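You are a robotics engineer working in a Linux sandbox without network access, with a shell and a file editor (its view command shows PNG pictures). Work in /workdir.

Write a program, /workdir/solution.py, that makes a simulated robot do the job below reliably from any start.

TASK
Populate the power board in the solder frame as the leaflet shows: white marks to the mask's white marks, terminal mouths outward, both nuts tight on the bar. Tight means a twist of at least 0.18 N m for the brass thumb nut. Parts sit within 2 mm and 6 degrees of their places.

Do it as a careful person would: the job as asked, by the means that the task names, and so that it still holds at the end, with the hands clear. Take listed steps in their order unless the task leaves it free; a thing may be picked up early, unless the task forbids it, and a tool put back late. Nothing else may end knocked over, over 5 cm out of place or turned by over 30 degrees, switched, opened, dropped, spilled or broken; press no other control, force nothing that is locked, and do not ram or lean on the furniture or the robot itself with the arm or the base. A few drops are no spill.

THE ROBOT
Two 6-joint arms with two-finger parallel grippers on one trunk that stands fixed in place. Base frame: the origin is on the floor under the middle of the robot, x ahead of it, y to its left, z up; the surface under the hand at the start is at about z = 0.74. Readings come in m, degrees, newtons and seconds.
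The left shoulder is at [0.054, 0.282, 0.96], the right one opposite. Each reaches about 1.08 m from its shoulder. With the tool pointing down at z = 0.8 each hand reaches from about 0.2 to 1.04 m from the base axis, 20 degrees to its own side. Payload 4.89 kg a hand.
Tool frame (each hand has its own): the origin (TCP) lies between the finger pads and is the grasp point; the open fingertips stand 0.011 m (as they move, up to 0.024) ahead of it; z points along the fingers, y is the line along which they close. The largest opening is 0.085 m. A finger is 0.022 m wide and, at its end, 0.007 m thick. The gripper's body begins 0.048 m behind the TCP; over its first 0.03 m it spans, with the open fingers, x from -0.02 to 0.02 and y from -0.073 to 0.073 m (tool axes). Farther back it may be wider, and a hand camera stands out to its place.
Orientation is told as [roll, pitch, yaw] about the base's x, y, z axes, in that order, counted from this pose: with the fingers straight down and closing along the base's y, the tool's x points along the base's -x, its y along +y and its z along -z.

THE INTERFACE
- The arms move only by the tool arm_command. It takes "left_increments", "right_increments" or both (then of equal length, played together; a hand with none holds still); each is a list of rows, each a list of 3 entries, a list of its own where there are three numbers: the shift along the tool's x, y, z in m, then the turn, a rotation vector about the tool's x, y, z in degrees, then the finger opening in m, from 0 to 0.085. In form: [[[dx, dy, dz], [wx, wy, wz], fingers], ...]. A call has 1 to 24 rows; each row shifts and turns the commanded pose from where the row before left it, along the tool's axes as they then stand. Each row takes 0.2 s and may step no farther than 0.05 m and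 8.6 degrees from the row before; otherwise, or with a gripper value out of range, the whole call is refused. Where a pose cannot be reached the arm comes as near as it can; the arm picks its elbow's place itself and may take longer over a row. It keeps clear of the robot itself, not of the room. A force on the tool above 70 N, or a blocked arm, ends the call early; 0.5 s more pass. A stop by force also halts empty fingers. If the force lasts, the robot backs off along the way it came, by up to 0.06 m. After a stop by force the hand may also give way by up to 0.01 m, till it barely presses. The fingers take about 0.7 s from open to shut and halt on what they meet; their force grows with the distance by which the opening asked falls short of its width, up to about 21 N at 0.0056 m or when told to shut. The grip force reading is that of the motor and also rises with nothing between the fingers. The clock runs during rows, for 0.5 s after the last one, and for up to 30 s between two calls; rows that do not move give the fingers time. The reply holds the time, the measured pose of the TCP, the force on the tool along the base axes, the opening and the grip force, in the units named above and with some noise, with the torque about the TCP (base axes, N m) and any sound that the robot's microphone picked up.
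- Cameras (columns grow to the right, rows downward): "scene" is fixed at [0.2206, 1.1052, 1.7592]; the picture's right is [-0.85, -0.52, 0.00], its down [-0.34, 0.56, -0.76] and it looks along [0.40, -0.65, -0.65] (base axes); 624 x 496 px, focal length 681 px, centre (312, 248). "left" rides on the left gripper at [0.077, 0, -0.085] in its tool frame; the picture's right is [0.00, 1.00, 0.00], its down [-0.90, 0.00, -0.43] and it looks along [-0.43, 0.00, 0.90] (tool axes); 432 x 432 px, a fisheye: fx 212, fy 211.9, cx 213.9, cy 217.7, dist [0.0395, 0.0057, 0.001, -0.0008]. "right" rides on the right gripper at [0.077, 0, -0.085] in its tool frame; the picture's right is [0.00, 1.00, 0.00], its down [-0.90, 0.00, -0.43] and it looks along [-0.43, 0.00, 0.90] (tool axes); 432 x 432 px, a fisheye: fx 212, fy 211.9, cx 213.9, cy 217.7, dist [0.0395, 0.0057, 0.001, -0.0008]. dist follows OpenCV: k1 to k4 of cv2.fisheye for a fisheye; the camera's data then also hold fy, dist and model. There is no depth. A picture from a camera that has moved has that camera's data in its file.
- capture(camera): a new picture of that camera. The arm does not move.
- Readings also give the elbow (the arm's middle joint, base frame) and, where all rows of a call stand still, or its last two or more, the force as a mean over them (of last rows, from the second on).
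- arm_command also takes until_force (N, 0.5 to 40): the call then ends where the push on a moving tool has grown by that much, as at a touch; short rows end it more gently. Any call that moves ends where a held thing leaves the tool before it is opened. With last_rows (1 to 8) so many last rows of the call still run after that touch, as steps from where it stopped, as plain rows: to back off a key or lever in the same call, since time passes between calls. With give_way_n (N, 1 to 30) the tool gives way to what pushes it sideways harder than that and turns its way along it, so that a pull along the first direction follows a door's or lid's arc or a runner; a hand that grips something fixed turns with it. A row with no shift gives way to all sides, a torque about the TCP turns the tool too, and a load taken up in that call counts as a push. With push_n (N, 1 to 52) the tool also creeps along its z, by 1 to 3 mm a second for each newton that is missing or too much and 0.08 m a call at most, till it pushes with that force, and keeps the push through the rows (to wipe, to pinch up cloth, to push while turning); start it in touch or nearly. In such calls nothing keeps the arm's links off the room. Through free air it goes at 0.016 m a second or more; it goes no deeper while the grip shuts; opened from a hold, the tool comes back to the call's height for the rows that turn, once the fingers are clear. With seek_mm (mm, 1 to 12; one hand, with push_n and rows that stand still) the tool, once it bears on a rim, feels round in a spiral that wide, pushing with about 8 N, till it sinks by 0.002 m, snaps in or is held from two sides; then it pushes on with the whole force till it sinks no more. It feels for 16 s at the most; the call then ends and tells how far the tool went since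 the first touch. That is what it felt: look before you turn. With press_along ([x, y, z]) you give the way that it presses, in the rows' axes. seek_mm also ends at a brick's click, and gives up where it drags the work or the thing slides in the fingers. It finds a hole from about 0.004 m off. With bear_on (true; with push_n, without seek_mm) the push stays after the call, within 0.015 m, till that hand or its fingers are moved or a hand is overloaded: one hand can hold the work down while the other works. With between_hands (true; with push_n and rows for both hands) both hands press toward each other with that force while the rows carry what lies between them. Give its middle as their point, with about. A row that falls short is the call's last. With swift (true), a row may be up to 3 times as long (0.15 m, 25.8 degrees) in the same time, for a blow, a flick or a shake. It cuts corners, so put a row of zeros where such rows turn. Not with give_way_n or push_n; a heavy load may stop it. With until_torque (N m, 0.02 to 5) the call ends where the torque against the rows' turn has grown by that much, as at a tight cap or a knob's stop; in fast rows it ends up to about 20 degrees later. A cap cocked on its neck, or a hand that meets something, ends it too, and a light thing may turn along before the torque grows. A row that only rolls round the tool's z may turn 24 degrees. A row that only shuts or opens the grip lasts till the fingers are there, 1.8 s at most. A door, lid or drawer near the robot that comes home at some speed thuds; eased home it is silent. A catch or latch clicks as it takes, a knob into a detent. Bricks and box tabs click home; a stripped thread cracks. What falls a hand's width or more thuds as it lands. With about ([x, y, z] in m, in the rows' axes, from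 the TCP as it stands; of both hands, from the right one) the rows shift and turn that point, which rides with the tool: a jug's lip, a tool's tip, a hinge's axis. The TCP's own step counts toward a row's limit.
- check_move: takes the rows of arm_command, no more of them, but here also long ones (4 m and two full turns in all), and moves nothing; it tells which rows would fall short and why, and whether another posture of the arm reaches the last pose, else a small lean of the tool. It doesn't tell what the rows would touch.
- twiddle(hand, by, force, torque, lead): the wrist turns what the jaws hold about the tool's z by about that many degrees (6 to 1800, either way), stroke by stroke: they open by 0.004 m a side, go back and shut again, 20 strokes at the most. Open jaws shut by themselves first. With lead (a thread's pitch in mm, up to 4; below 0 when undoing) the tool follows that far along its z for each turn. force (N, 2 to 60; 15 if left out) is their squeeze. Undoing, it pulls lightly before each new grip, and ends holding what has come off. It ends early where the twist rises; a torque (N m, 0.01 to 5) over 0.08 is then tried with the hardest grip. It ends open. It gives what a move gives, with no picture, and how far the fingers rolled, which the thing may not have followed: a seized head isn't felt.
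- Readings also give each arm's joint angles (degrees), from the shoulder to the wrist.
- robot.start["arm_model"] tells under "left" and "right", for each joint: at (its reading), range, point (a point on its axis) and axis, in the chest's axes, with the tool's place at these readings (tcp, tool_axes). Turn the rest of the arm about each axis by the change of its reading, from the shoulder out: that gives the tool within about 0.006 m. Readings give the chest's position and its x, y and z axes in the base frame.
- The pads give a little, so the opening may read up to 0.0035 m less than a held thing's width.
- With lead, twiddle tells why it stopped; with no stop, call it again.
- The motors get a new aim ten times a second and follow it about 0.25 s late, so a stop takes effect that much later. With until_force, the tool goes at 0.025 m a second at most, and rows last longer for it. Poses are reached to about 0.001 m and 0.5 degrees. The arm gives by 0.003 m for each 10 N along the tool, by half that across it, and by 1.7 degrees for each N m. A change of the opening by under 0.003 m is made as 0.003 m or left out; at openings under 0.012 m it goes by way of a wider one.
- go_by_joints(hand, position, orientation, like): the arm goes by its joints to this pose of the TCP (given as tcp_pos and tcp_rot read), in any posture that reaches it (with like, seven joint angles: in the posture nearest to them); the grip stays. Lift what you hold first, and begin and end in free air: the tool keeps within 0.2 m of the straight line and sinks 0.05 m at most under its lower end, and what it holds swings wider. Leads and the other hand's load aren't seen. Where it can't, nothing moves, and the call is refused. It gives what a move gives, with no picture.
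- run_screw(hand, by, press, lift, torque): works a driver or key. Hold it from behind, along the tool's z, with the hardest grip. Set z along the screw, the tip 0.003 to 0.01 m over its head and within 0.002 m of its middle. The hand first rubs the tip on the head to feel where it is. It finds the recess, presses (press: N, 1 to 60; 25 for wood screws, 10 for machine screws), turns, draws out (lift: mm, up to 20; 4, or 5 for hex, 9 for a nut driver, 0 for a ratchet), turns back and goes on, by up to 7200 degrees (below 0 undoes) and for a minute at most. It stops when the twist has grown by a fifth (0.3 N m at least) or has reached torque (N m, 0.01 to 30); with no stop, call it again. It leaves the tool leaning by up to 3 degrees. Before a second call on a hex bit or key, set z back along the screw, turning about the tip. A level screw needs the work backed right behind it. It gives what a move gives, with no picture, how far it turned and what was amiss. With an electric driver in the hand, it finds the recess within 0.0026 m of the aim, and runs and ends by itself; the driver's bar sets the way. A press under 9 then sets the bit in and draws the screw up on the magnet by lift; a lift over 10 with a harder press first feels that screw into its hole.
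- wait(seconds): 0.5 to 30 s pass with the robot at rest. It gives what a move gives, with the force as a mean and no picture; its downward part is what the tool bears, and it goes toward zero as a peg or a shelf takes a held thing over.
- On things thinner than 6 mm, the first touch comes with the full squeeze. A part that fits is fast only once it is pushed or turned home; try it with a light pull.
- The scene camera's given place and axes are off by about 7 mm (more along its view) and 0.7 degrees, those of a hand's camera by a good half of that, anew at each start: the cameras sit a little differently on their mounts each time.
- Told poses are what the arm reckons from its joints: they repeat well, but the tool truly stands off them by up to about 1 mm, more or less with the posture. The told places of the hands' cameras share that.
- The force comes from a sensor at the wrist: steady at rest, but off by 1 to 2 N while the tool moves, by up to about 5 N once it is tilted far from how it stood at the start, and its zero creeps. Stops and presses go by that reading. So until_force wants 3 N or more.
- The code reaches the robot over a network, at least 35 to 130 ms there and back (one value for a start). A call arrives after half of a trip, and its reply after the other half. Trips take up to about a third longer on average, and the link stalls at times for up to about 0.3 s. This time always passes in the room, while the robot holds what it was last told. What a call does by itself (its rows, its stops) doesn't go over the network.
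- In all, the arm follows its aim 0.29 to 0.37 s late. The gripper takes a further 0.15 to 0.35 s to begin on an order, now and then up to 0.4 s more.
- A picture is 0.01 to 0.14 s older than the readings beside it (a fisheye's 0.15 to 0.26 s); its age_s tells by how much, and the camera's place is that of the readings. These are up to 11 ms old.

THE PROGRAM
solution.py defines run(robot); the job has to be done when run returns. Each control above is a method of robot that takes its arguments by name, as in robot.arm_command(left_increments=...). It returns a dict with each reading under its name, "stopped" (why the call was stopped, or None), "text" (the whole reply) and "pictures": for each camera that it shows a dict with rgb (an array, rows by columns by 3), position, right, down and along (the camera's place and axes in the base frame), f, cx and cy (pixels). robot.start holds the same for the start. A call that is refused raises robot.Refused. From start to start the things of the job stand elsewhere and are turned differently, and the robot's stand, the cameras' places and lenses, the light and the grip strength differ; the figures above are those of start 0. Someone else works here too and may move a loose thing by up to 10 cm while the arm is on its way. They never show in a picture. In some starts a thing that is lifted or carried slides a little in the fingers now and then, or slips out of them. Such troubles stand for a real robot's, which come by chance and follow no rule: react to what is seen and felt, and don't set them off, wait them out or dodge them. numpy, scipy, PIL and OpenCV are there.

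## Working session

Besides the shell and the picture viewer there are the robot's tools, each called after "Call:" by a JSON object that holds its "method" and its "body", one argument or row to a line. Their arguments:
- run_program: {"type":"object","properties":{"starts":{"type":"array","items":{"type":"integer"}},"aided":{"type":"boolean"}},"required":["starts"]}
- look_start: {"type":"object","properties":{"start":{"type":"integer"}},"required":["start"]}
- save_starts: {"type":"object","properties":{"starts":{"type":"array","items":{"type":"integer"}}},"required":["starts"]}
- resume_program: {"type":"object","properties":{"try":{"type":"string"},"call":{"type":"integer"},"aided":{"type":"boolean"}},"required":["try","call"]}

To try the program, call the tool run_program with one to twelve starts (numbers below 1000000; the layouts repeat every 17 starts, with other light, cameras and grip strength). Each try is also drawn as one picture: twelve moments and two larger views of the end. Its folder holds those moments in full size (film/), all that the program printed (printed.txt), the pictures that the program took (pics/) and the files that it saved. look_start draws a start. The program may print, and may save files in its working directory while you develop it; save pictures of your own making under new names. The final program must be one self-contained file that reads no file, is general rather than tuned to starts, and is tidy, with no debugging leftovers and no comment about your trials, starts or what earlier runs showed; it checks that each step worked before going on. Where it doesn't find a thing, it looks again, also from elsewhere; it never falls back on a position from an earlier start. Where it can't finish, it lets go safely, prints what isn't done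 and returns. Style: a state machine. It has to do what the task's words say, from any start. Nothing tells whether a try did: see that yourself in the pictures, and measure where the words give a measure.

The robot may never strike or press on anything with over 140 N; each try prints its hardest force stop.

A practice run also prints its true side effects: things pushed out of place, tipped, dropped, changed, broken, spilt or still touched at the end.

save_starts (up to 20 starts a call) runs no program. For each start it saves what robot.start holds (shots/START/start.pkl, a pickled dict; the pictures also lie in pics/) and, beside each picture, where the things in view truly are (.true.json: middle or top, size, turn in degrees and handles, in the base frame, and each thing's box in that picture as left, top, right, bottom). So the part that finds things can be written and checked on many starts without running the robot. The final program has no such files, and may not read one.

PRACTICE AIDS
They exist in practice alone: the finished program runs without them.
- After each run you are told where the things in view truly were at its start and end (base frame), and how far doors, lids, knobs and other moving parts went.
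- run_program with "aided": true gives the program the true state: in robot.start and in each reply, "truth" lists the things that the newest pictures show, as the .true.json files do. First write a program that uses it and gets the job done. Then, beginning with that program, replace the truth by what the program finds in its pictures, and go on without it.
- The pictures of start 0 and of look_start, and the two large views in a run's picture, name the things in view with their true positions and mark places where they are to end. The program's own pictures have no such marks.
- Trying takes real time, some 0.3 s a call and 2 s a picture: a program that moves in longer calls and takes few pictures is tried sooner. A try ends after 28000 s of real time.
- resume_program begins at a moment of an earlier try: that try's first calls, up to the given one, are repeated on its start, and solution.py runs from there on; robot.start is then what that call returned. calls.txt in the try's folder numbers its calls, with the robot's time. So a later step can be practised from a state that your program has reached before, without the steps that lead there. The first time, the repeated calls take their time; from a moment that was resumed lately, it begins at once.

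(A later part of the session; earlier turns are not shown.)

```bash
cd /workdir; sed -n 420,570p src/i_job.py; cat src/g_arm.py
```

```text
        """Put the thing down on a free spot."""
        arm = self.arm
        arm.travel(arm.lifted(self.spot @ inv(arm.grip)))
        arm.fit_grip([arm.look()], marks=False)
        goal = self.spot @ inv(arm.grip)
        arm.follow([arm.lifted(goal, SAFE - 0.006)])
        if all(arm.feel(raised(goal, -2 * MM), force) > 7 * MM for force in (3.0, 5.0)):
            arm.rise()
            self.world.things.append(Thing(self.thing.kind, self.spot))
            raise Setback("the spot is not free")
        self.thing.doubt = ROUGH
        arm.let_go(7 * MM)
        arm.back_off(0.03)
        return "choose" if self.aside else "look_again"

    def set_down(self):
        """With no way to go on with this grip, find a spot and a way to lie at which the thing can be left."""
        arm, thing, kind = self.arm, self.thing, self.thing.kind
        held, best = Grips([inv(arm.grip)], [arm.width], [1.0]), []
        lies = [rest @ half for rest in kind.rests for half in (HALF_TURNS if kind in PARTS else HALF_TURNS[:1])]
        for lie in [rest @ turn(Z, yaw) for rest in lies for yaw in range(0, 180, 15 if kind.round else 180)]:
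            tool = lie @ inv(arm.grip)
            sunk = put(lie, kind.corners)[:, 2].min() - put(tool, np.vstack(gripper_pieces(arm.width)))[:, 2].min()
            best.append((-tool[2, 2] - 60 * max(sunk + MM, 0), lie))
        lie = max(best, key=lambda item: item[0])[1]
        poses, values = resting_spots(self.world, kind, shift(self.station) @ lie, [thing])
        values = values + best_reach(arm.side, poses, held, np.zeros(1))
        spots = poses[np.argsort(-values)[:60]]
        if not len(spots) or values.max() < NO_WAY / 2:
            raise Setback("there is no free spot")
        room = [Relief(self.world, T[:3, 3], thing).room(raised(T, 0.004)[None] @ held.tools,
                                                       gripper_points(arm.width, 0.007))[0] for T in spots[::6]]
        self.spot = spots[::6][np.argmax(np.minimum(room, 0.004))]
        return "put_aside"

    # ---- the nuts

    def take_nut(self):
        """Bring the fingers round the nut on its stud, with the hand that can turn it farthest at a stroke."""
        world, nut = self.world, self.thing
        stroke, arm = max(((plan_stroke(world, side, nut), arm) for side, arm in self.arms.items()),
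                          key=lambda offer: len(offer[0]) + 4 * (offer[1] is self.arm))
        if len(stroke) < 4:
            return "finish"
        self.use(arm).opening = NUT_OPENING
        arm.travel(within_reach(arm.side, raised(stroke[0], 0.03)))
        was = nut.at.copy()
        if not world.confirm(nut, arm.look()):
            return "look_again"
        self.stroke, self.turned = shift((nut.at - was) * [1, 1, 0]) @ stroke, 0
        self.goal = raised(self.step.seat, -THREAD)
        arm.follow([raised(self.stroke[0], 0.015)])
        if arm.feel(self.stroke[0]) > 3 * MM:
            raise Setback("the fingers do not go round the nut")
        return "run_down"

    def turn_nut(self, slowly=False, **options):
        """One stroke: shut, turn along the thread, open and turn back; returns the twist that the wrist felt."""
        arm, nut = self.arm, self.thing
        stroke = self.stroke[:8] if slowly else self.stroke
        left = max(nut.at[2] - TABLE - self.goal[2, 3], 0)
        sinks = np.minimum(np.arange(len(stroke)) / 36 * PITCH, left)
        arm.fingers(0.0)
        if not 0.021 < arm.gap < 0.028:
            arm.fingers(NUT_OPENING)
            raise Setback("the nut is not between the fingers")
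        stopped = arm.spin([raised(T, -sink - min(sink, 0.4 * MM)) for T, sink in zip(stroke, sinks)], slowly, **options)
        loaded = arm.torque_about(nut.at)
        k = int(np.argmin([angle_between(T, arm.T) for T in stroke]))
        nut.T, self.stroke = raised(nut.T, -sinks[k]), raised(self.stroke, -sinks[k])
        self.turned += 10 * max(k, 6)
        arm.fingers(NUT_OPENING)
        felt = options["until_torque"] if stopped else loaded - arm.torque_about(nut.at)
        arm.spin(self.stroke[k::-1])
        return felt

    def run_down(self):
        """Turn the nut on until the twist rises."""
        if self.turned > 11 * 360:
            self.arm.rise()
            return "look_again"
        return "tighten" if self.turn_nut(until_torque=SNUG) >= SNUG else "run_down"

    def tighten(self):
        """Twist until the wrist has felt the torque; then once more without a stop, as a stop turns back a little."""
        if self.turn_nut(True, until_torque=TIGHT) < TIGHT:
            return "run_down"
        self.turn_nut(True)
        self.arm.rise()
        return "check"

    # ---- when something goes wrong, and the end

    def find_dropped(self):
        """Look below the hand for what has slipped out of it."""
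        world, arm, thing = self.world, self.arm, self.thing
        for each in self.arms.values():
            each.held = None
        self.part_hands()
        arm.rise()
        world.things.remove(thing)
        below = np.r_[thing.at[:2], TABLE]
        views = self.pictures(below, 0.22, 3)
        known = list(world.things)
        if thing.kind in LARGE:
            world.find_large(thing.kind, views, HEIGHTS)
            return "choose"
        world.find_parts(views, below, 0.25)
        if all(other in known or other.kind is not thing.kind for other in world.things):
            world.suspect(thing.kind, views, below, 0.25)
        found = [other for other in world.things if other not in known and other.kind is thing.kind]
        self.thing, self.aside = (found + [thing])[0], False
        return "look_again" if found else "survey"

    def part_hands(self):
        left, right = self.arms.values()
        if apart(left.T, right.T) < 0.2:
            for arm in (left, right):
                if not arm.held:
                    arm.fingers(min(arm.gap + 0.008, WIDEST))
                    arm.back_off(0.08)

    def recover(self):
        """After a move that ended early: get clear, and take up the step again."""
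        self.step.tries += 1
        self.part_hands()
        self.arm.rise()
        if self.arm.held:
            return "carry" if self.step.tries < MOST_TRIES else "set_down"
        return "choose" if self.world.things else "calibrate"

    def finish(self):
        if self.arm and self.arm.held and self.setbacks <= 40:
            self.todo[0].tries, self.aside = MOST_TRIES, True
            return "set_down"
        for arm in self.arms.values():
            arm.park()
        for step in self.todo:
            print(f"Not done: step {step.stage}, the {step.kind.name}.")
        return "done"


def run(robot):
    Job(robot).run()

# ---------------------------------------------------------------- moving an arm

SAFE, LOW = TABLE + 0.072, TABLE + 0.064
ROW_STEP, ROW_TURN, ROWS = 0.046, 8.2, 24


def heading_of(side, T):
    across = posture(side, T)["across"] * [1, 1 if side == "left" else -1, 1]
    return np.degrees(np.arctan2(-across[0], across[1]))


def wrist_rotation(side, heading, nod, swing, roll):
    """The tool's rotation for these joint values (the inverse of posture)."""
    across = around(heading + 90.0)
    nod, swing, roll = np.radians([nod, swing, roll])
    link = around(float(heading)) * np.cos(nod) + Z * np.sin(nod)
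    z = np.cross(across, link) * np.cos(swing) + across * np.sin(swing)
    x = -link * np.cos(roll) + np.cross(z, link) * np.sin(roll)
    mirror = np.array([1, 1 if side == "left" else -1, 1])
    return axes(np.cross(z * mirror, x * mirror), z * mirror)[:3, :3]


def gaze(target, yaw, tilt, distance, aside=0.0):
    """The tool pose from which its camera has the target just clear of the fingers, or aside of them."""
    camera = (turn(Z, yaw) @ turn(Y, -tilt))[:3, :3] @ HAND_DOWN @ LENS_AXES
    return pose(camera, target - distance * camera @ unit(np.array([aside, -0.12, 1]))) @ inv(pose(LENS_AXES, LENS))


def within_reach(side, T, spare=0.004):
    """The pose (or stack of poses), drawn in toward the shoulder as far as the arm needs."""
    T = T.copy()
    hip = HIP * [1, 1 if side == "left" else -1, 1]
    for _ in range(3):
        q = posture(side, T)
        T[..., :3, 3] -= unit((q["centre"] - hip) * [1, 1, 0]) * np.maximum(spare - q["spare"], 0)[..., None]
    return T


def squared(kind, T):
    """A thing's pose in the tool's frame as the shutting pads leave it: flat between them and in their middle."""
    y = T[1, :3]
    closing, solid = max(kind.faces + kind.ends, key=lambda face: abs(face[0] @ y))
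    closing = unit(y * [1, 1, 0]) if kind.round and not closing[2] else closing * np.sign(closing @ y)
    middle = (solid.max(0) + solid.min(0)) / 2
    rot = cv2.Rodrigues(np.cross(T[:3, :3] @ closing, Y))[0] @ T[:3, :3]
    return pose(rot, put(T, middle) * [1, 0, 1] - rot @ middle)


class Setback(Exception):
    """A move went otherwise than planned."""


class Dropped(Setback):
    """The held thing has left the fingers."""


class Arm:
    """One arm with its gripper and camera. held is the thing in its fingers and grip that thing's pose in the tool."""

    def __init__(self, robot, side, world):
        self.robot, self.side, self.world = robot, side, world
        self.rest = tool_pose([0.55, 0.48 if side == "left" else -0.48, 1.0], [0, 0, 0])
        self.opening, self.held, self.grip, self.width = WIDEST, None, None, 0.0
        self.mount, self.cast, self.blur, self.lenses = np.eye(4), None, 8, []
        self.partner = None
        self.note(robot.start)
        self.aim = self.T

    def note(self, reply):
        key = self.side + "_"
        self.T = tool_pose(reply[key + "tcp_pos"], reply[key + "tcp_rot"])
        self.force = np.array(reply[key + "contact_force"])
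        self.torque = np.array(reply[key + "wrist_torque"])
        self.gap = reply[key + "finger_gap"]
        if self.held:
            self.held.T = self.T @ self.grip

    def torque_about(self, point):
        """The torque on the tool about the upright through a point."""
        return (self.torque + np.cross(self.T[:3, 3] - point, self.force))[2]

    def send(self, poses, still=0, **options):
        """Go through these poses; returns why the robot ended the move early, if it did.

        The next move starts from the pose that was reached, unless the fingers may have drawn the tool aside.
        """
        rows, last, stopped = [], self.aim, None
        for T in poses:
            step = inv(last) @ T
            rows.append([step[:3, 3].tolist(), np.degrees(cv2.Rodrigues(step[:3, :3])[0].ravel()).tolist(),
                         self.opening])
            last = T
        rows += [[[0.0] * 3, [0.0] * 3, self.opening]] * still
        while rows and not stopped:
            reply = self.robot.arm_command(**{self.side + "_increments": rows[:ROWS]}, **options)
            rows, stopped = rows[ROWS:], reply["stopped"]
            self.note(reply)
        if stopped or len(poses) and (self.opening or self.held):
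            last = self.T if stopped or apart(last, self.T) > 2 * MM else between(last, self.T, 0.7)
        self.aim = last
        if self.held and self.gap < self.width - 5 * MM:
            raise Dropped(f"the {self.held.kind.name} slipped out")
        if stopped and (not options or "blocked" in stopped):
            raise Setback(stopped)
        return stopped

    def follow(self, corners, step=ROW_STEP, **options):
        poses, last = [], self.aim
        for T in corners:
            n = int(max(apart(last, T) / step, angle_between(last, T) / ROW_TURN)) + 1
            poses += [between(last, T, (k + 1) / n) for k in range(n)]
            last = T
        return self.send(poses, **options)

    def feel(self, goal, force=4.0):
        """Go straight to the goal, ever more slowly, until a touch; returns how far short of it the tool stopped."""
        start, length = self.aim, max(apart(self.aim, goal), MM)
        left = np.r_[np.arange(0, 0.012, 0.002), np.arange(0.012, 0.2, 0.005)]
        shares = 1 - left[left < length][::-1] / length
        if angle_between(start, goal) * shares[0] > ROW_TURN or angle_between(start, goal) > ROW_TURN * length / 0.005:
            raise Setback("the tool is turned too far from its aim")
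        self.send([between(start, goal, share) for share in shares], still=1, until_force=force)
        return float((goal[:3, 3] - self.T[:3, 3]) @ unit(goal[:3, 3] - start[:3, 3]))

    def spin(self, poses, slowly=False, **options):
        """Go through poses that lie 10 degrees apart round the upright; a pure roll may take them two at a time."""
        if abs(poses[0][2, 2]) > 0.9999 and not slowly:
            return self.send([poses[0], *poses[len(poses) % 2 + 1::2]], **options)
        shares = (1 / 3, 2 / 3, 1) if slowly else (0.5, 1)
        return self.send([poses[0]] + [between(a, b, share) for a, b in zip(poses, poses[1:]) for share in shares],
                         **options)

    def fingers(self, opening):
        self.opening = float(np.clip(opening, 0, WIDEST))
        self.send([], still=2)

    def shut(self, thing, width):
        """Shut the fingers on a thing; False if they do not meet its width."""
        self.fingers(0.0)
        if not width - 4 * MM < self.gap < width + 1.5 * MM:
            return False
        self.held, self.grip, self.width = thing, squared(thing.kind, inv(self.T) @ thing.T), width
        return True

    def let_go(self, play=4 * MM):
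        self.held = None
        self.fingers(self.width + play)

    def corners(self):
        load = [put(self.grip, self.held.kind.corners)] if self.held else []
        return np.vstack(gripper_pieces(self.gap) + gripper_pieces(self.gap if load else self.opening) + load)

    def lifted(self, T, floor=SAFE):
        """The pose, raised until the wrist, the gripper and its load are above the floor."""
        lowest = min(put(T, self.corners())[:, 2].min(), posture(self.side, T)["underside"])
        return within_reach(self.side, raised(T, max(floor - lowest, 0)))

    def travel(self, goal, floor=SAFE, still=2):
        """Up, across above the floor within the wrist's range and clear of the leaflet, and down to the goal."""
        start, end, corners = self.lifted(self.aim, floor), self.lifted(goal, floor), self.corners()
        joints = [np.array([heading_of(self.side, T)] + [posture(self.side, T)[k] for k in ("nod", "swing", "roll")])
                  for T in (start, end)]
        swing = joints[1] - joints[0]
        n = int(max(apart(start, end) / (0.85 * ROW_STEP), 1.1 * angle_between(start, end) / ROW_TURN,
                    1.1 * np.linalg.norm([*swing[1:3], swing[3] + swing[0]]) / ROW_TURN)) + 1
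        way = [start] * (apart(start, self.aim) > MM)
        for share in np.arange(1, n) / n:
            T = self.lifted(pose(wrist_rotation(self.side, *(joints[0] + share * swing)),
                                 between(start, end, share)[:3, 3]), floor)
            while self.world.leaflet_room(put(T, corners)).min() < 0.008:
                T = shift(-0.004 * self.world.leaflet[:3, 1]) @ T
            way.append(T)
        self.follow(way + [end] * (apart(end, goal) > MM) + [goal], still=still)
        if apart(self.T, goal) > 3 * MM or angle_between(self.T, goal) > 2:
            self.follow([goal], still=2)
        if apart(self.T, goal) > 4 * MM or angle_between(self.T, goal) > 3:
            raise Setback("the arm fell short")

    def back_off(self, distance):
        """Draw the tool back along its own axis."""
        self.follow([within_reach(self.side, self.aim @ shift(0, 0, -distance))], step=0.025, still=2)

    def rise(self, floor=SAFE):
        self.follow([within_reach(self.side, raised(self.aim, 0.025)), self.lifted(raised(self.aim, 0.025), floor)],
                    step=0.02, still=2)

    def park(self):
        if apart(self.T, self.rest) > 0.02:
            self.travel(self.rest, still=0)

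    def look(self):
        """A colour-balanced picture with both grippers marked as blocked."""
        view = View(self.robot.capture(camera=self.side)["pictures"][self.side], self.mount)
        self.lenses.append(inv(self.T) @ view.told)
        lens = np.mean(self.lenses, 0)
        view.tool = view.told @ inv(pose(Rotation.from_matrix(lens[:3, :3]).as_matrix(), lens[:3, 3]))
        view.arm, other = self, self.partner
        fingers = gripper_pieces(max(self.gap, self.width - MM) if self.held else self.gap)[:11]
        view = view.without([put(view.tool, piece) for piece in fingers], self.blur)
        if apart(other.T, self.T) < 0.3:
            view = view.without([put(other.T, piece) for piece in gripper_pieces(other.gap)], self.blur + 1)
        if self.cast is None:
            spots = view.project(block(np.arange(0.68, 0.95, 0.01), np.arange(-0.4, 0.6, 0.01), [TABLE]))
            colours = view.read(view.rgb, spots)[view.clear(spots)] + 1
            self.cast = view.table_tint(np.median(np.log(colours[:, ::2] / colours[:, 1:2]), 0), (0.05, 0.04, 0.03))[0]
        view.balance(self.cast)
        return view

    def fit_grip(self, views, wide=False, marks=True):
        """Refit how the held thing sits in the fingers, and with marks which way round; returns the share of its
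        edges that agree, and the offset at which the other arm's camera sees it."""
        kind, pivot = self.held.kind, shift(0, 0, tip_reach(self.width) - 0.006)
        spread = np.r_[1.5 * MM, 0.4 * MM, 1.5 * MM, 0.012, 0.07, 0.012, [0.8 * MM] * 3]
        views = [view.moved(self.T @ inv(view.tool)) if view.arm is self else view for view in views]

        def fit(grip, freedom=1.0):
            def place(x, k):
                return shift(x[6:] * (views[k].arm is not self)) @ self.T @ pivot @ twist(x) @ inv(pivot) @ grip

            x, share = fit_outline(views, kind.edges, place, spread * ([freedom] * 6 + [1] * 3), (4, 3, 2, 1.5))
            return share, pivot @ twist(x) @ inv(pivot) @ grip, x[6:]

        starts = [(0, 0, 0)] + wide * [(x, z, a) for x in (-4, 0, 4) for z in (-4, 0, 4, 8) for a in (-24, -12, 0, 12, 24)]
        fits = [fit(pivot @ shift(x * MM, 0, z * MM) @ turn(Y, a) @ inv(pivot) @ self.grip) for x, z, a in starts]
        loose = max(fits, key=lambda item: item[0] - 8 * outline_gap(kind, item[1], self.grip))
        firm = fit(self.grip, 0.06)
        share, grip, offset = firm if firm[0] > max(loose[0] - 0.08, 0.55) else loose
        if share > 0.45:
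            views = [view if view.arm is self else view.moved(shift(-offset)) for view in views]
            self.held.T = self.T @ grip
            if marks and kind in PARTS:
                self.held.T = orient(kind, self.held.T, views, 0.3 + min(self.held.sureness, 0.6))[0]
            self.grip = inv(self.T) @ self.held.T
        return share, offset
```

```bash
cd /workdir; cat src/h_grips.py
```

```text
# ---------------------------------------------------------------- choosing grips

NO_WAY = -99.0
PICK_PLAY, PLACE_PLAY, NUT_OPENING = 5 * MM, 2.5 * MM, 34 * MM


@lru_cache
def gripper_points(width, play):
    """Points on the edges of a gripper that stands open by play around a thing of this width."""
    points = []
    for k, piece in enumerate(gripper_pieces(width + play)):
        faces = ConvexHull(piece).simplices
        for a, b in {tuple(sorted(pair)) for pair in np.vstack([faces[:, :2], faces[:, 1:], faces[:, ::2]])}:
            if k < 2 and min(piece[a, 2], piece[b, 2]) < piece[:, 2].max() and np.any(piece[a, :2] != piece[b, :2]):
                continue
            step = 0.0025 if k < 4 else 0.008 if k < 11 else 0.02
            points.append(np.linspace(piece[a], piece[b], int(np.linalg.norm(piece[a] - piece[b]) / step) + 2))
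    points = np.vstack(points) + (tip_reach(width) - tip_reach(width + play)) * Z
    return points[np.unique(np.round(points / (1.2 * MM)), axis=0, return_index=True)[1]]


@lru_cache
def gripper_boxes(width):
    """Middles and half sizes of boxes that hold the gripper as it comes, shuts, opens and leaves."""
    boxes = []
    for k, (shut, wide) in enumerate(zip(gripper_pieces(width), gripper_pieces(width + 8 * MM))):
        both, margin = np.vstack([shut, wide, wide - 0.025 * Z]), (0.7 if k < 4 else 3) * MM
        boxes.append([(both.max(0) + both.min(0)) / 2, np.ptp(both, axis=0) / 2 + margin])
    return np.array(boxes, np.float32).transpose(1, 0, 2)


def grippers_clear(steps, width, other_width, count=None, spare=0.0):
    """For a stack of poses of one gripper in the frame of another: do their first pieces stay apart?"""
    def parted(R, t, mine, theirs):
        centres, sizes = theirs[0] @ R.transpose(0, 2, 1) + t[:, None], theirs[1] @ abs(R).transpose(0, 2, 1)
        return (abs(centres[:, None] - mine[0][:, None]) > sizes[:, None] + mine[1][:, None] + spare).any(3)

    a, b = gripper_boxes(width)[:, :count], gripper_boxes(other_width)[:, :count]
    R, t = steps[:, :3, :3].astype(np.float32), steps[:, :3, 3].astype(np.float32)
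    back = parted(R.transpose(0, 2, 1), -np.einsum("nij,ni->nj", R, t), b, a)
    return (parted(R, t, a, b) | back.transpose(0, 2, 1)).all((1, 2))


class Grips:
    """Ways to hold a thing: tool poses in its frame, the width between the pads, and how firm the hold is.

    With rake, the tool stands that far off the thing's middle, and the shutting fingers draw the thing in.
    """

    def __init__(self, tools, widths, merits, rake=0.0):
        self.tools, self.widths, self.merits, self.rake = np.array(tools), np.array(widths), np.array(merits), rake

    def __getitem__(self, chosen):
        return Grips(self.tools[chosen], self.widths[chosen], self.merits[chosen], self.rake)

    def raking(self, rake):
        return Grips(np.concatenate([self.tools @ shift(0, way * rake, 0) for way in (1, -1)]),
                     np.tile(self.widths, 2), np.tile(self.merits, 2), rake)


def contact_patch(solid, closing, up):
    """Points of the face that a pad bears on, moved to the solid's middle plane."""
    across, depth = np.cross(up, closing), solid @ closing
    face = solid[depth > depth.max() - 0.45 * MM] @ np.array([across, up]).T
    grid = block(np.arange(-24, 24.1), np.arange(-23.5, 40), [0])[:, :2] * MM + [face[:, 0].mean(), 0]
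    grid = grid[inside(face, grid, 0.2 * MM)]
    return grid[:, :1] * across + grid[:, 1:] * up + (depth.max() + depth.min()) / 2 * closing


def pad_depth(points, tools, width):
    """For a stack of tool poses: how far within the pads' outline these points lie."""
    p = np.einsum("npi,nij->npj", points - tools[:, None, :3, 3], tools[:, :3, :3])
    behind = tip_reach(width) - p[..., 2]
    return np.minimum.reduce([11 * MM - abs(p[..., 0]), behind, 37 * MM - behind])


def hold_merit(patch, tools, width):
    """For a stack of tool poses: how well the pads hold this patch against turning and pushing."""
    depth = pad_depth(patch, tools, width)
    weight = (depth > MM) + 1e-9
    middle = weight @ patch / weight.sum(1)[:, None]
    spread = np.sqrt(np.sum(weight * np.sum((patch - middle[:, None]) ** 2, 2), 1) / weight.sum(1))
    lever = np.linalg.norm((middle - patch.mean(0))[:, :2], axis=1)
    merit = np.minimum(spread / (4.5 * MM), 1) + 0.5 * np.minimum(depth.max(1) / (8 * MM), 1) - lever / (25 * MM)
    return np.where((depth.max(1) > 3.5 * MM) & (spread > 1.8 * MM), merit, NO_WAY)


@lru_cache
def grips_of(kind, endwise):
    """The grips on a kind's sides, or those on its top and its leads."""
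    tools, widths, merits, up = [], [], [], Y if endwise else Z
    tilts = range(-180, 180, 15) if kind in PARTS else range(-50, 51, 10)
    for closing, solid in kind.ends if endwise else kind.faces:
        width, patch = round(float(np.ptp(solid @ closing)), 4), contact_patch(solid, closing, up)
        width = next((known for known in set(widths) if abs(known - width) < 0.5 * MM), width)
        poses = []
        for tilt in tilts:
            T = axes(closing, -up, patch.mean(0)) @ turn(Y, tilt)
            first = put(inv(T), patch)[:, 2].min() - 0.5 * MM - tip_reach(width)
            poses += [T @ shift(aside * MM, 0, first + depth * MM)
                      for aside in range(-16, 17, 4) for depth in (5, 7.5, 10, 13, 16, 20, 25)]
        poses = np.array(poses)
        merit = hold_merit(patch, poses, width)
        if endwise:
            leads = np.array([[x, y, 0] for x, y in kind.leads]) * MM * (not kind.round)
            merit[pad_depth(leads, poses, width).max(1) < 2.5 * MM] = NO_WAY
        poses, merit = poses[merit > 0], merit[merit > 0]
        poses, merit = np.concatenate([poses, poses @ turn(Z, 180)]), np.tile(merit, 2)
        for other in kind.solids:
            if not inside(other, patch.mean(0)[None])[0]:
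                corners = np.vstack(gripper_pieces(width)) if kind in LARGE else gripper_points(width, 0.0)[::2]
                points = corners @ poses[:, :3, :3].transpose(0, 2, 1) + poses[:, None, :3, 3]
                clear = (points[..., 2].min(1) > other[:, 2].max() + 3 * MM if kind in LARGE
                         else ~inside(other, points, 0.2 * MM).any(1))
                poses, merit = poses[clear], merit[clear]
        tools, widths, merits = tools + list(poses), widths + [width] * len(poses), merits + list(merit)
    if kind.borders:
        tools = np.array(tools)
        stripe_shows = np.clip(1.5 * unit(tools[:, :2, :3] @ LENS)[:, 0], -1, 0) * (tools[:, 2, 2] < -0.55)
        merits = merits - 0.3 * stripe_shows - 0.15
    return Grips(tools, widths, merits)


def grips_for(thing, endwise=False):
    """The grips of its kind; on a round thing that lies, so turned that some of them close level."""
    grips, up = grips_of(thing.kind, endwise), thing.T[2, :3]
    if not thing.kind.borders or abs(up[2]) > 0.9:
        return grips
    return Grips(turn(Z, np.degrees(np.arctan2(up[1], up[0]))) @ grips.tools, grips.widths, grips.merits)


def last_resorts(thing):
    """Sets of grips for a part that no plain grip can take: by its ends, and raking it in."""
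    sides, ends = grips_for(thing), [grips_for(thing, True)] if thing.kind.ends else []
    return ends + [grips.raking(rake * MM) for rake in (10, 19) for grips in [sides] + ends]


def ease(side, tools):
    """For a stack of tool poses: up to 0 the more easily the arm takes them, NO_WAY if it cannot."""
    q = posture(side, tools)
    value = (np.minimum(q["spare"] / 0.03, 1) - 1) * 0.25 - (q["roll"] / 166) ** 4 * 0.2 - (q["swing"] / 72) ** 4 * 0.3
    return np.where(reaches(side, tools), value, NO_WAY)


def rate(side, T, grips, relief, play, enough):
    """How good each grip is for taking or leaving a thing at pose T; enough is the room that would do."""
    tools = T @ grips.tools
    tilt = np.degrees(np.arccos(np.clip(-tools[:, 2, 2], -1, 1)))
    value = np.full(len(tools), NO_WAY)
    k = np.flatnonzero(tilt < 56)
    value[k] = (grips.merits[k] - 0.8 * (tilt[k] / 45) ** 2 - 0.6 * abs(tools[k, 2, 1]) * (T[2, 2] < 0.9)
                + np.minimum(ease(side, tools[k]), ease(side, raised(tools[k], 0.03))))
    for width in np.unique(grips.widths):
        points = gripper_points(width, play)
        for sample in (points[points[:, 2] > points[:, 2].max() - MM], points[::7], points) if relief else ():
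            k = np.flatnonzero((value > NO_WAY / 2) & (grips.widths == width))
            room = np.concatenate([relief.room(tools[part], sample) for part in np.array_split(k, len(k) // 800 + 1)])
            value[k] += np.where(room > 0, (np.minimum(room / enough, 1) - 1) * (sample is points), NO_WAY)
    return value


def rate_pick(side, thing, grips, relief):
    return np.min([rate(side, thing.T, grips, relief, PICK_PLAY + more, 4 * MM)
                   for more in {0.0, grips.rake, 2 * grips.rake}], 0)


def rate_place(side, goals, grips, relief, sink=1.2 * MM, play=PLACE_PLAY):
    """For each grip, the value of the best of these equally good goals, and which that is.

    sink and play are what is kept in hand for a grip that turns out deeper or wider than it was meant.
    """
    values = np.array([rate(side, raised(goal, -sink), grips, relief, play, 2 * MM) for goal in goals])
    return values.max(0), values.argmax(0)


def meeting(left, right, station):
    """Given both tools' poses in a held thing's frame: its easiest pose over the station, or None."""
    down, across = unit(left[:3, 2] + right[:3, 2]), unit(right[:3, 2] - left[:3, 2])
    poses = np.array([turn(Z, a) @ turn(Y, b) @ turn(X, c) @ axes(Y, -Z) @ inv(axes(across, down))
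                      for a in (0, 20, -20, 40, -40) for b in (0, 20, -20, 40, -40) for c in (0, 15, -15)])
    corners = np.vstack([put(tool, np.vstack(gripper_pieces(0.04))) for tool in (left, right)])
    poses[:, :3, 3] = station
    poses[:, 2, 3] = SAFE - (poses[:, 2, :3] @ corners.T).min(1)
    value = -0.003 * np.array([angle_between(poses[0], T) for T in poses]) - 3 * (poses[:, 2, 3] - SAFE)
    for side, tool in zip(SIDES, (left, right)):
        value += np.minimum(ease(side, poses @ tool), ease(side, poses @ tool @ shift(0, 0, -0.09)))
    return poses[np.argmax(value)] if value.max() > NO_WAY / 2 else None


def spread_sample(values, count):
    """Indices of usable values: all of the best ones, and ever fewer of the rest."""
    order = np.argsort(-values)[:np.sum(values > NO_WAY / 2)]
    return order[np.unique((np.linspace(0, 1, count) ** 2 * (len(order) - 1)).astype(int))] if len(order) else order


def best_handover(side, giving, give_values, taking, take_values, station, spare=0.0):
    """The best pair of grips for passing a thing from this side's hand to the other: (value, give, take, pose)."""
    givers = spread_sample(give_values, 260)
    takers = spread_sample(take_values, 260 if len(givers) > 20 else 3000)
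    a, b = (index.ravel() for index in np.meshgrid(givers, takers))
    facing = np.sum(giving.tools[a, :3, 2] * taking.tools[b, :3, 2], 1)
    value = give_values[a] + take_values[b] - 0.4 * facing ** 2
    order = np.argsort(-value)
    order = order[(facing[order] < 0.58) & (facing[order] > -0.72)]
    tries = 0
    for chunk in np.array_split(order, len(order) // 1500 + 1):
        steps = np.linalg.inv(giving.tools[a[chunk]]) @ taking.tools[b[chunk]]
        widths = np.c_[giving.widths[a[chunk]], taking.widths[b[chunk]]]
        clear = np.ones(len(chunk), bool)
        for pair in np.unique(widths, axis=0):
            for count in (4, None):
                k = clear & (widths == pair).all(1)
                clear[k] = grippers_clear(steps[k], *pair, count, spare)
        for k in chunk[clear]:
            tools = [giving.tools[a[k]], taking.tools[b[k]]]
            T, tries = meeting(*(tools if side == "left" else tools[::-1]), station), tries + 1
            if T is not None:
                return value[k], a[k], b[k], T
            if tries > 60:
                return None
    return None


def other_side(side):
    return SIDES[side == "left"]


def plan_carry(world, thing, grips, goals, station=None, sink=1.2 * MM):
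    """The best first grip for bringing a thing to one of the goals: (value, side, grip), or None.

    With a station, the thing may be passed from hand to hand there.
    """
    here, there = Relief(world, thing.at, thing), Relief(world, goals[0][:3, 3], thing)
    picks = {side: rate_pick(side, thing, grips, here) for side in SIDES}
    places = {side: rate_place(side, goals, grips, there, sink)[0] for side in SIDES}
    plans = []
    for side in SIDES:
        direct = picks[side] + places[side]
        plans.append((direct.max(), side, np.argmax(direct)))
        if station is not None:
            pair = best_handover(side, grips, picks[side], grips, places[other_side(side)], station, MM)
            plans += [(pair[0] - 0.7, side, pair[1])] if pair else []
    value, side, k = max(plans)
    return (value, side, grips[[k]]) if value > NO_WAY / 2 else None


def open_space(world, skip=(), foam_too=True):
    """A chart of how far each cell is from the table's edge and from the things on it."""
    free = world.table.astype(np.uint8)
    for thing in world.things:
        if thing not in skip and (foam_too or thing.kind is not FOAM):
            paint(free, thing.T, thing.kind.corners, 0)
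    for pad in [] if foam_too else world.all(FOAM):
        rim = np.zeros_like(free)
        paint(rim, pad.T, FOAM.corners, 1)
        free[rim > cv2.erode(rim, disc(0.002))] = 0
    return cv2.distanceTransform(free, cv2.DIST_L2, 5) * CHART_STEP


def middle_ground(points):
    """Up to 0 the better both arms reach these points from above."""
    return -sum(np.maximum(np.linalg.norm(points[..., :2] - HIP[:2] * [1, s], axis=-1) - 0.84, 0) for s in (1, -1)) * 6


def choose_station(world):
    """A place that both arms reach and where a part that slips lands on the table, off the frame."""
    points = chart_points(0.0)
    space = open_space(world, [thing for thing in world.things if thing.kind is not FRAME])
    value = np.minimum(space, 0.09) * 12 + middle_ground(points) - 2.5 * abs(points[..., 1]) - (points[..., 0] < 0.64)
    return points[np.unravel_index(np.argmax(value), CHART_SHAPE)]


def resting_spots(world, kind, lie, skip, count=1200):
    """Poses, turned from lie about the upright, at which a thing lies free; and how good each is."""
    small = kind in PARTS
    space, ground = open_space(world, skip, not small), world.heights(world.all(FOAM))
    corners = put(pose(lie[:3, :3]), kind.corners)
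    rim = along_loop(corners[hull_order(corners[:, :2])] * [1, 1, 0], 0.008)[0]
    cells = chart_points(ground)[::5, ::5][space[::5, ::5] > 0.008]
    liking = middle_ground(cells) * (1 if small else 0.2) - np.linalg.norm((cells - lie[:3, 3])[:, :2], axis=1)
    turns = np.array([turn(Z, yaw) for yaw in range(0, 360, 30 if small else 15)])
    room = np.array([space[chart_cells(cells[:, None] + put(T, np.vstack([rim, rim * 0.7, rim * 0.35])))].min(1)
                     for T in turns])
    k, cell = np.nonzero(room > 0.005)
    values = np.minimum(room[k, cell] / (0.03 if small else 0.015), 1) + liking[cell]
    best = np.argsort(-values)[:count * 3:3]
    poses = turns[k[best]] @ lie
    poses[:, :3, 3] = cells[cell[best]] - corners[:, 2].min() * Z
    return poses, values[best]


def best_reach(side, poses, grips, values):
    """For a stack of poses of a thing: the best value that this arm gets there with one of these grips."""
    k = spread_sample(values, 40)
    tools = poses[:, None] @ grips.tools[k]
    return np.max(values[k] + ease(side, tools), 1, initial=NO_WAY)


def plan_shift(world, thing, grips, goals, station):
    """A free spot to put a thing down first, from which it can be brought to a goal: (spot, plan), or None."""
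    here = Relief(world, thing.at, thing)
    picks = {side: rate_pick(side, thing, grips, here) for side in SIDES}
    if max(values.max() for values in picks.values()) < NO_WAY / 2:
        return None
    poses, values = resting_spots(world, thing.kind, thing.T, [thing] * (thing.kind in LARGE))
    values = values + np.maximum(*(best_reach(side, poses, grips, picks[side]) for side in SIDES))
    if goals and thing.kind in LARGE:
        there = Relief(world, goals[0][:3, 3], thing)
        ends = {side: rate_place(side, goals, grips, there)[0] for side in SIDES}
        values = values + np.maximum(*(best_reach(side, poses, grips, ends[side]) for side in SIDES))
    was, tried = thing.T, []
    for spot in poses[np.argsort(-values)[:np.sum(values > NO_WAY / 2)]]:
        if len(tried) < 6 and all(apart(spot, T) > 0.03 or angle_between(spot, T) > 40 for T in tried):
            tried.append(spot)
            plan, thing.T = plan_carry(world, thing, grips, [spot], sink=-MM), spot
            onward = plan and (not goals or plan_carry(world, thing, grips_for(thing), goals, station))
            thing.T = was
            if onward:
                return spot, plan
    return None


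def plan_stroke(world, side, nut):
    """The longest run of tool poses, 10 degrees apart, in which this arm can turn a nut clockwise on its stud."""
    relief, best = Relief(world, nut.at, nut), []
    for tilt in (0, 10, -10, 20, -20, 30, -30):
        grip = axes(Y, -Z) @ turn(Y, tilt) @ shift(0, 0, 3.5 * MM - tip_reach(0.025))
        tools = np.array([flat(*nut.at, yaw_of(nut.T) - yaw) @ grip for yaw in range(0, 720, 10)])
        usable = reaches(side, raised(tools, -THREAD)) & reaches(side, raised(tools, 0.015))
        usable &= relief.room(raised(tools, -THREAD), gripper_points(0.025, NUT_OPENING - 0.025)) > 0
        roll, run = posture(side, tools)["roll"], []
        for k, T in enumerate(tools):
            run = run + [T] if usable[k] and (abs(roll[k] - roll[k - 1]) < 90 if run else k % 3 == 0) else []
            best = run if len(run) > len(best) + 3 * (tilt != 0) else best
    return np.array(best[:(len(best) - 1) // 3 * 3 + 1])


def choose_gazes(world, side, target, distance, count, facing=0 * Z):
    """Tool poses that show a point from well spread sides, in the order of the wrist's roll; and their worth."""
    choices = np.array(list(product(range(-180, 180, 20), (-25, -10, 5, 20, 32, 44), distance * np.array([1, 1.2, 1.5]),
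                                    (-0.75, 0, 0.75))))
    tools = np.array([gaze(target, *choice) for choice in choices])
    points, rays = gripper_points(WIDEST, 0.0)[::3], unit(tools[:, :3, :3] @ LENS + tools[:, :3, 3] - target)
    value = (ease(side, tools) - abs(np.degrees(np.arccos(rays[:, 2])) - 38) / 45
             - 1.2 * (choices[:, 2] / distance - 1) - 0.4 * abs(choices[:, 3]))
    low = (tools[:, 2, :3] @ points.T).min(1) + tools[:, 2, 3]
    value[(low < LOW) | (world.leaflet_room(points @ tools[:, :3, :3].transpose(0, 2, 1)
                                            + tools[:, None, :3, 3]).min(1) < 0.012)] = NO_WAY
    tops = world.heights([thing for thing in world.things if thing.kind in LARGE or thing.distance(target) > 0])
    sights = (target + block((-0.007, 0.007), (-0.007, 0.007), [0])[:, None, None]
              + rays[:, None] * np.arange(0.012, 0.08, 0.004)[:, None])
    value += 3 * rays @ facing - 2 * (tops[chart_cells(sights)] > sights[..., 2] - TABLE).any(2).mean(0)
    chosen, spread, worth = [], np.ones(len(tools)), 0.0
    while len(chosen) < count and value.max() > NO_WAY / 2:
        chosen.append(np.argmax(value + 2.2 * spread))
        worth += 3 + value[chosen[-1]] + 2.2 * spread[chosen[-1]]
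        spread = np.minimum(spread, np.linalg.norm(rays - rays[chosen[-1]], axis=1) * (count / 3.3))
        value[chosen[-1]] = NO_WAY
    return sorted(tools[chosen], key=lambda T: posture(side, T)["roll"]), worth
```

```bash
cd /workdir; cat src/f_world.py
```

```text
# ---------------------------------------------------------------- what is known of the table

ROUGH, FINE, SEATED = 4 * MM, 0.8 * MM, 0.2 * MM
FARTHEST = 1.1
HEIGHTS = (0.0, 0.012, 0.024, 0.036, 0.048)
LARGE = {FRAME: 1, BOARD: 1, MASK: 1, BAR: 1, FOAM: 2}


class Thing:
    """One thing on the table; doubt is how far off its pose may be, seat its pose in the frame once it is put in."""

    def __init__(self, kind, T, doubt=ROUGH):
        self.kind, self.T, self.doubt = kind, T, doubt
        self.seat, self.merit, self.sureness = None, 1.0, 0.0

    @property
    def at(self):
        return self.T[:3, 3]

    def bodies(self):
        return [put(self.T, solid) for solid in self.kind.solids]

    def distance(self, point):
        """How far its outline, seen from above, is from a point (below 0 inside)."""
        rim = put(self.T, self.kind.corners)[:, :2].astype(np.float32)
        return -cv2.pointPolygonTest(rim[hull_order(rim)], tuple(np.float64(point[:2])), True)


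def level(T, height):
    return flat(T[0, 3], T[1, 3], TABLE + height, yaw_of(T))


def views_of(point, views, count=4):
    """The nearest views that show this point."""
    shown = [view for view in views if view.clear(view.project(np.array([point])))[0]
             and unit(point - view.eye) @ view.T[:3, 2] > 0.6]
    return sorted(shown, key=lambda view: np.linalg.norm(view.eye - point))[:count]


def fit_mount(T, views):
    """From one camera's views of the frame near T: the share of edges that agree, its pose, the camera's correction."""
    def fit(start):
        x, share = fit_outline(views, FRAME.edges, lambda x, k: start @ twist(x),
                               [0.005, 0.005, 0.0002, 0.001, 0.001, 0.03] + [0.004] * 3 + [0.01] * 3,
                               (12, 8, 5, 3, 2, 1.5), lambda x: twist(x[6:]))
        return share, level(start @ twist(x), 0.0), twist(x[6:])

    fits = [fit(start) for start in T @ FRAME.turns]
    for way in range(0, 360, 60):
        if max(share for share, _, _ in fits) < 0.72:
            fits += [fit(shift(0.008 * around(float(way))) @ start) for start in T @ FRAME.turns]
    return max(fits, key=lambda item: item[0])


class World:
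    def __init__(self):
        self.things = []
        self.table = np.ones(CHART_SHAPE, bool)
        self.leaflet = shift(9, 0, 0)

    def all(self, kind):
        return [thing for thing in self.things if thing.kind is kind]

    def loose_parts(self):
        return [thing for thing in self.things if thing.kind in PARTS and thing.seat is None]

    @property
    def frame(self):
        return self.all(FRAME)[0]

    def fit_frame(self, views, rough=False):
        """Refit the frame, by its mask once that is in, and carry along what sits in it; False if it is not there."""
        guide = next((mask for mask in self.all(MASK) if mask.seat is not None), self.frame)
        seat = np.eye(4) if guide.seat is None else guide.seat
        guide.T = level(guide.T, seat[2, 3])
        if self.fit_large(guide, views, rough) < 0.5:
            return False
        self.move_frame(guide.T @ inv(seat))
        return True

    def move_frame(self, T):
        self.frame.T = T
        for thing in self.things:
            if thing.seat is not None:
                thing.T = T @ thing.seat

    def heights(self, things):
        """A chart of the height of these things' tops."""
        image = np.zeros(CHART_SHAPE, np.float32)
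        for body in sorted((body for thing in things for body in thing.bodies()), key=lambda body: body[:, 2].max()):
            paint(image, np.eye(4), body, float(body[:, 2].max() - TABLE))
        return image

    def ground(self):
        """A chart of the height of the plates that a part may lie on."""
        image = self.heights([thing for thing in self.things if thing.kind in LARGE])
        return cv2.morphologyEx(np.minimum(image, MASK_TOP * MM), cv2.MORPH_OPEN, disc(0.006))

    def leaflet_room(self, points):
        """How far points are from the leaning leaflet."""
        p = put(inv(self.leaflet), points)
        return np.maximum.reduce([abs(p[..., 0]) - LEAFLET_WIDTH * MM / 2, p[..., 2] - LEAFLET_HEIGHT * MM,
                                  p[..., 2] * LEAFLET_RUN / LEAFLET_HEIGHT - p[..., 1]])

    def unhidden(self, views, point, skip=None):
        """The views, with all that may stand between the camera and a small thing at this point marked as blocked."""
        walls = []
        for thing in self.things:
            if thing is not skip and thing.distance(point) < 0.07:
                for body in thing.bodies():
                    planes = ConvexHull(body).equations
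                    walls.append((body, planes[np.argmax(planes @ [*point, 1])]))
        return [view.without([body for body, wall in walls if wall @ [*view.eye, 1] < 0]) for view in views]

    def uncovered(self, views, large):
        """The views, with all that stands higher than a large thing's plate marked as blocked."""
        plate = TABLE if large.kind is FRAME else large.bodies()[0][:, 2].max()
        bodies = [body for thing in self.things if thing is not large and large.distance(thing.at) < 0.05
                  for body in thing.bodies() if body[:, 2].max() > plate]
        return [view.without(bodies) for view in views]

    def map_table(self, views):
        """Find the foot of the leaflet, and the cells of the chart that are table top in front of it."""
        bare = cv2.morphologyEx((chart(views, 0.0, "table") > 0).astype(np.uint8), cv2.MORPH_OPEN, disc(0.002))
        _, labels, stats, _ = cv2.connectedComponentsWithStats(cv2.morphologyEx(bare, cv2.MORPH_CLOSE, disc(0.006)))
        top = labels == 1 + np.argmax(stats[1:, cv2.CC_STAT_AREA])
        self.table = cv2.fillConvexPoly(np.zeros_like(bare), cv2.convexHull(cv2.findNonZero(bare * top)), 1)
        white = np.where(self.table, chart(views, 0.0, "white"), -1).astype(np.float32)
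        T, score = match_shape(white, [slab(LEAFLET_WIDTH, 24, 0, 1, (0, 12)) * MM],
                               [slab(LEAFLET_WIDTH + 50, 36, 0, 1, (0, 6)) * MM], np.arange(-130, -49, 2))
        if score > 0.25:
            self.leaflet = T
        self.table = (self.table > 0) & (self.leaflet_room(chart_points(0.0)) > 0.002)

    def fit_large(self, thing, views, rough=False):
        """Fit a large thing that lies level; returns the share of its edges that agree."""
        views = self.uncovered(views, thing)
        play, reaches_px = (0.005, (8, 5, 3, 2, 1.5)) if rough else (0.002, (4, 3, 2, 1.5))
        T, share = refine(thing.kind, thing.T, views, (play, play, 0.0005), (0.003, 0.003, 0.03), reaches_px)
        if share >= 0.5:
            thing.T = T
        return share

    def fit_leaning(self, thing, views, play, lean, reaches_px):
        """A pose of a large thing that is free to lean, and the share of its edges that agree. The bar won't roll."""
        spread = [play] * 3 + [0.003 if thing.kind is BAR else lean, lean, lean]
        x, share = fit_outline(self.uncovered(views, thing), thing.kind.edges, lambda x, k: thing.T @ twist(x),
                               spread, reaches_px)
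        return thing.T @ twist(x), share

    def fit_loose(self, thing, views):
        """Fit a large thing that may have come to lie on something; returns the share of its edges that agree."""
        share = self.fit_large(thing, views, True)
        T, free_share = self.fit_leaning(thing, views, 0.006, 0.08, (12, 8, 5, 3, 2, 1.5))
        if free_share > max(share + 0.08, 0.5):
            thing.T, share = T, free_share
        return share

    def in_window(self, thing):
        """Does a part reach down into the mask?"""
        return thing.kind in PARTS and put(thing.T, np.vstack(thing.kind.solids))[:, 2].min() < TABLE + 16 * MM and any(
            mask.seat is not None and mask.distance(thing.at) < -0.008 for mask in self.all(MASK))

    def outline_views(self, views, thing):
        """The views, with all that may hide a part's outline marked as blocked."""
        views, sunk = self.unhidden(views, thing.at, thing), put(thing.T, np.vstack(thing.kind.solids))
        sunk[:, 2] = np.minimum(sunk[:, 2], TABLE + (MASK_TOP - 1) * MM)
        return [view.without([sunk], 0) for view in views] if self.in_window(thing) else views

    def confirm(self, thing, view):
        """Is the thing still where it was seen? Its place is set right by this one view."""
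        views = self.uncovered([view], thing) if thing.kind in LARGE else self.unhidden([view], thing.at, thing)
        T, share = refine(thing.kind, thing.T, views, (MM, MM, 0.3 * MM), (0.005, 0.005, 0.02))
        if share < 0.5 or outline_gap(thing.kind, T, thing.T) > 3.5 * MM:
            return False
        thing.T = T
        return thing.kind in LARGE or likeness(thing.kind, T, views)[0] > 0.05

    def fit_sunk(self, thing, views, askew=False):
        """Fit a part that stands in a window or on a post, or may hang there askew; False if it is not there."""
        kind, outlines = thing.kind, self.outline_views(views, thing)
        T, share = refine(kind, thing.T, outlines, (0.3 * MM, 0.3 * MM, 2 * MM), 0.02, (6, 4, 3, 2, 1.5))
        leans = [(0, 0)] + [(12, way) for way in range(0, 360, 60)]
        for lift, (lean, way) in product((3, 7) if askew and share < 0.6 else (), leans):
            start = nudged(thing.T, np.r_[0, 0, lift * MM, np.radians(lean) * around(float(way))])
            other, more = refine(kind, start, outlines, 2 * MM, 0.1)
            T, share = (other, more - 0.12) if more - 0.12 > share else (T, share)
        if share < (0.45 if len(views) == 1 else 0.37) or likeness(kind, T, outlines).mean() < 0:
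            return False
        thing.T, thing.sureness = (T, 9.0) if kind is NUT else orient(kind, T, self.unhidden(views, thing.at, thing))
        return True

    def misplacement(self, thing, seat, views):
        """How far (m) the views show the thing beside or above this pose in the frame, and by how many degrees
        turned; None if they don't show it there."""
        kind = thing.kind
        thing.T = self.frame.T @ seat
        if not self.fit_frame(views) and kind is not MASK:
            return None
        goal = thing.T = self.frame.T @ seat
        if kind in LARGE:
            T, share = self.fit_leaning(thing, views, 1.5 * MM, 0.02, (6, 4, 3, 2, 1.5))
            if share < 0.45:
                return None
            thing.T, thing.sureness = T, 9.0
        elif not self.fit_sunk(thing, views):
            return None
        off = put(thing.T, kind.solids[0]) - put(goal, kind.solids[0]) if kind in LARGE else [thing.at - goal[:3, 3]]
        return (max(np.linalg.norm(np.mean(off, 0)[:2]), np.max(off, 0)[2] - MM),
                min(angle_between(thing.T @ turn(Z, yaw), goal) for yaw in kind.alike))

    def find_large(self, kind, views, heights=(0.0,)):
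        """Look for the things of a large kind on the whole table, lying at about one of these heights."""
        self.things = [thing for thing in self.things if thing.kind is not kind]
        charts = [np.where(self.table, chart(views, height + kind.solids[0][:, 2].max() - kind.bottom, kind.colour), -1)
                  .astype(np.float32) for height in heights]
        fit = self.fit_loose if len(heights) > 1 else partial(self.fit_large, rough=True)
        for _ in range(LARGE[kind]):
            rivals = []
            for height, evidence in zip(heights, charts):
                T, score = match_flat(kind, evidence)
                near = views_of(T[:3, 3], views) or views
                for half in kind.turns if score >= 0.25 else ():
                    thing = Thing(kind, raised(T, height) @ half)
                    rivals.append((fit(thing, near) - 0.05 * (height > 0), thing, near))
            if rivals:
                _, thing, near = max(rivals, key=lambda rival: rival[0])
                thing.T = orient(kind, thing.T, near)[0]
                self.things.append(thing)
                paint(charts[0], thing.T, kind.corners, -1.0)

    def fit_part(self, thing, views):
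        """Refit a part where it was last seen; False if the pictures do not all show it there."""
        views = self.outline_views(views_of(thing.at, views, 5), thing)
        if not views:
            return True
        T, share = refine(thing.kind, thing.T, views, thing.doubt + MM, 60 * thing.doubt, (3, 2, 1.5))
        if share < 0.55 or likeness(thing.kind, T, views).min() < 0.15:
            return False
        thing.T = T
        return True

    def identify(self, colour, point, views, doubt):
        """The part of this colour that best explains what shows near a point, or None."""
        views = views_of(point, views)
        if len(views) < 2:
            return None
        views_at = partial(self.unhidden, views)
        ground = self.ground()
        floor, ground = (float(image[chart_cells(point)]) for image in (ground, cv2.dilate(ground, disc(0.016))))
        fits = [(*locate_part(kind, views_at, point, floor, ground), kind) for kind in PARTS
                if kind.shades[0] == colour or kind is PURPLE and colour == "black"]
        T, merit, kind = max(fits, key=lambda fit: fit[1])
        taken = [body for thing in self.things if thing.distance(T[:3, 3]) < 0 and (thing.kind in LARGE or thing.doubt < ROUGH)
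                 for body in thing.bodies()]
        if merit < (1.0 if doubt == FINE else 0.92) or any(inside(body, T[None, :3, 3], MM)[0] for body in taken):
            return None
        thing = Thing(kind, T, doubt)
        thing.merit = merit
        thing.T, thing.sureness = orient(kind, T, views_at(thing.at))
        return thing

    def spots(self, views, colour, centre, radius):
        """The middles of the patches within the radius that have this colour and no known cause."""
        ground = self.ground() + 0.008
        points = chart_points(ground)
        area = (np.linalg.norm(points[..., :2] - centre[:2], axis=2) < radius) & (points[..., 0] < FARTHEST)
        known = [body for thing in self.things if thing.distance(centre) < radius + 0.05
                 for body, shade in zip(thing.bodies(), thing.kind.shades)
                 if thing.kind in PARTS or set(shade.split()) & set(colour.split())]
        evidence = chart([view.without(known, 3) for view in views], ground, colour, 0.55 if radius > 0.5 else 0.3)
        area &= cv2.erode(self.table.astype(np.uint8), disc(0.01)) > 0
        smooth = cv2.GaussianBlur(((evidence > 0) & area).astype(np.float32), (0, 0), 2.8)
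        peaks = (smooth > 0.45) & (smooth >= cv2.dilate(smooth, disc(0.014)))
        return points[peaks][np.argsort(-smooth[peaks])]

    def find_parts(self, views, centre, radius, close=0.0):
        """Add the parts that show within the radius and are not known yet; the views are close-ups up to close."""
        for colour in dict.fromkeys(kind.colour for kind in (FILM, PURPLE, TRANSFORMER, NUT, CHOKE, BIG, TERMINAL)):
            tried = []
            for point in self.spots(views, colour, centre, radius):
                if (all(thing.distance(point) > 0.004 for thing in self.things if thing.kind in PARTS)
                        and all(np.linalg.norm(point - other) > 0.012 for other in tried)):
                    tried.append(point)
                    doubt = FINE if np.linalg.norm((point - centre)[:2]) < close else ROUGH
                    thing = self.identify(colour.split()[0], point, views, doubt)
                    self.things += [thing] if thing else []

    def suspect(self, kind, views, centre, radius):
        """Take the plainest patches of a kind's colour that nothing explains for such parts, until a closer look."""
        for point in self.spots(views, kind.colour, centre, radius)[:3]:
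            if all(thing.distance(point) > 0.004 for thing in self.things if thing.kind in PARTS):
                self.things.append(Thing(kind, shift(point)))
                self.things[-1].merit = 0.5

    def renew(self, views, centre, close):
        """Bring the loose parts near a point up to date from close-ups of it."""
        for thing in self.loose_parts():
            if np.linalg.norm((thing.at - centre)[:2]) < close and not (thing.doubt == FINE and self.fit_part(thing, views)):
                self.things.remove(thing)
        self.find_parts(views, centre, close + 0.07, close + 0.01)


class Relief:
    """For each height near a place: how far each spot is from the things that stand that high."""

    STEP, HALF, FAR = 0.5 * MM, 320, 12 * MM

    def __init__(self, world, centre, skip=None):
        self.world, self.corner = world, centre[:2] - self.HALF * self.STEP
        blocks = sorted(((body[:, 2].max() + thing.doubt + MM, body, thing.doubt) for thing in world.things
                         if thing is not skip and thing.distance(centre) < 0.17 for body in thing.bodies()),
                        key=lambda item: -item[0])
        layers = [np.full((2 * self.HALF,) * 2, self.FAR, np.float16)]
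        for _, body, doubt in blocks:
            cells = ((body[:, :2] - self.corner) / self.STEP)[:, ::-1]
            free = np.ones(layers[0].shape, np.uint8)
            cv2.fillPoly(free, [np.round(cells[hull_order(cells)] * 8).astype(np.int32)], 0, shift=3)
            room = cv2.distanceTransform(free, cv2.DIST_L2, 5) * self.STEP - doubt
            layers.append(np.minimum(layers[-1], np.minimum(room, self.FAR).astype(np.float16)))
        self.layers = np.array(layers + [-layers[0]])
        self.depths = -np.array([top for top, _, _ in blocks] + [TABLE + 0.8 * MM])

    def room(self, tools, points):
        """For a stack of tool poses, the least room beside these points of the tool."""
        p = points.astype(np.float32) @ tools[:, :3, :3].transpose(0, 2, 1).astype(np.float32)
        p += tools[:, None, :3, 3]
        cells = np.clip((p[..., :2] - self.corner) / self.STEP + 0.5, 0, 2 * self.HALF - 1).astype(np.int32)
        room = self.layers[np.searchsorted(self.depths, -p[..., 2]), cells[..., 0], cells[..., 1]].min(1)
        return np.minimum(room, self.world.leaflet_room(p[:, ::3]).min(1) - 0.008)
```

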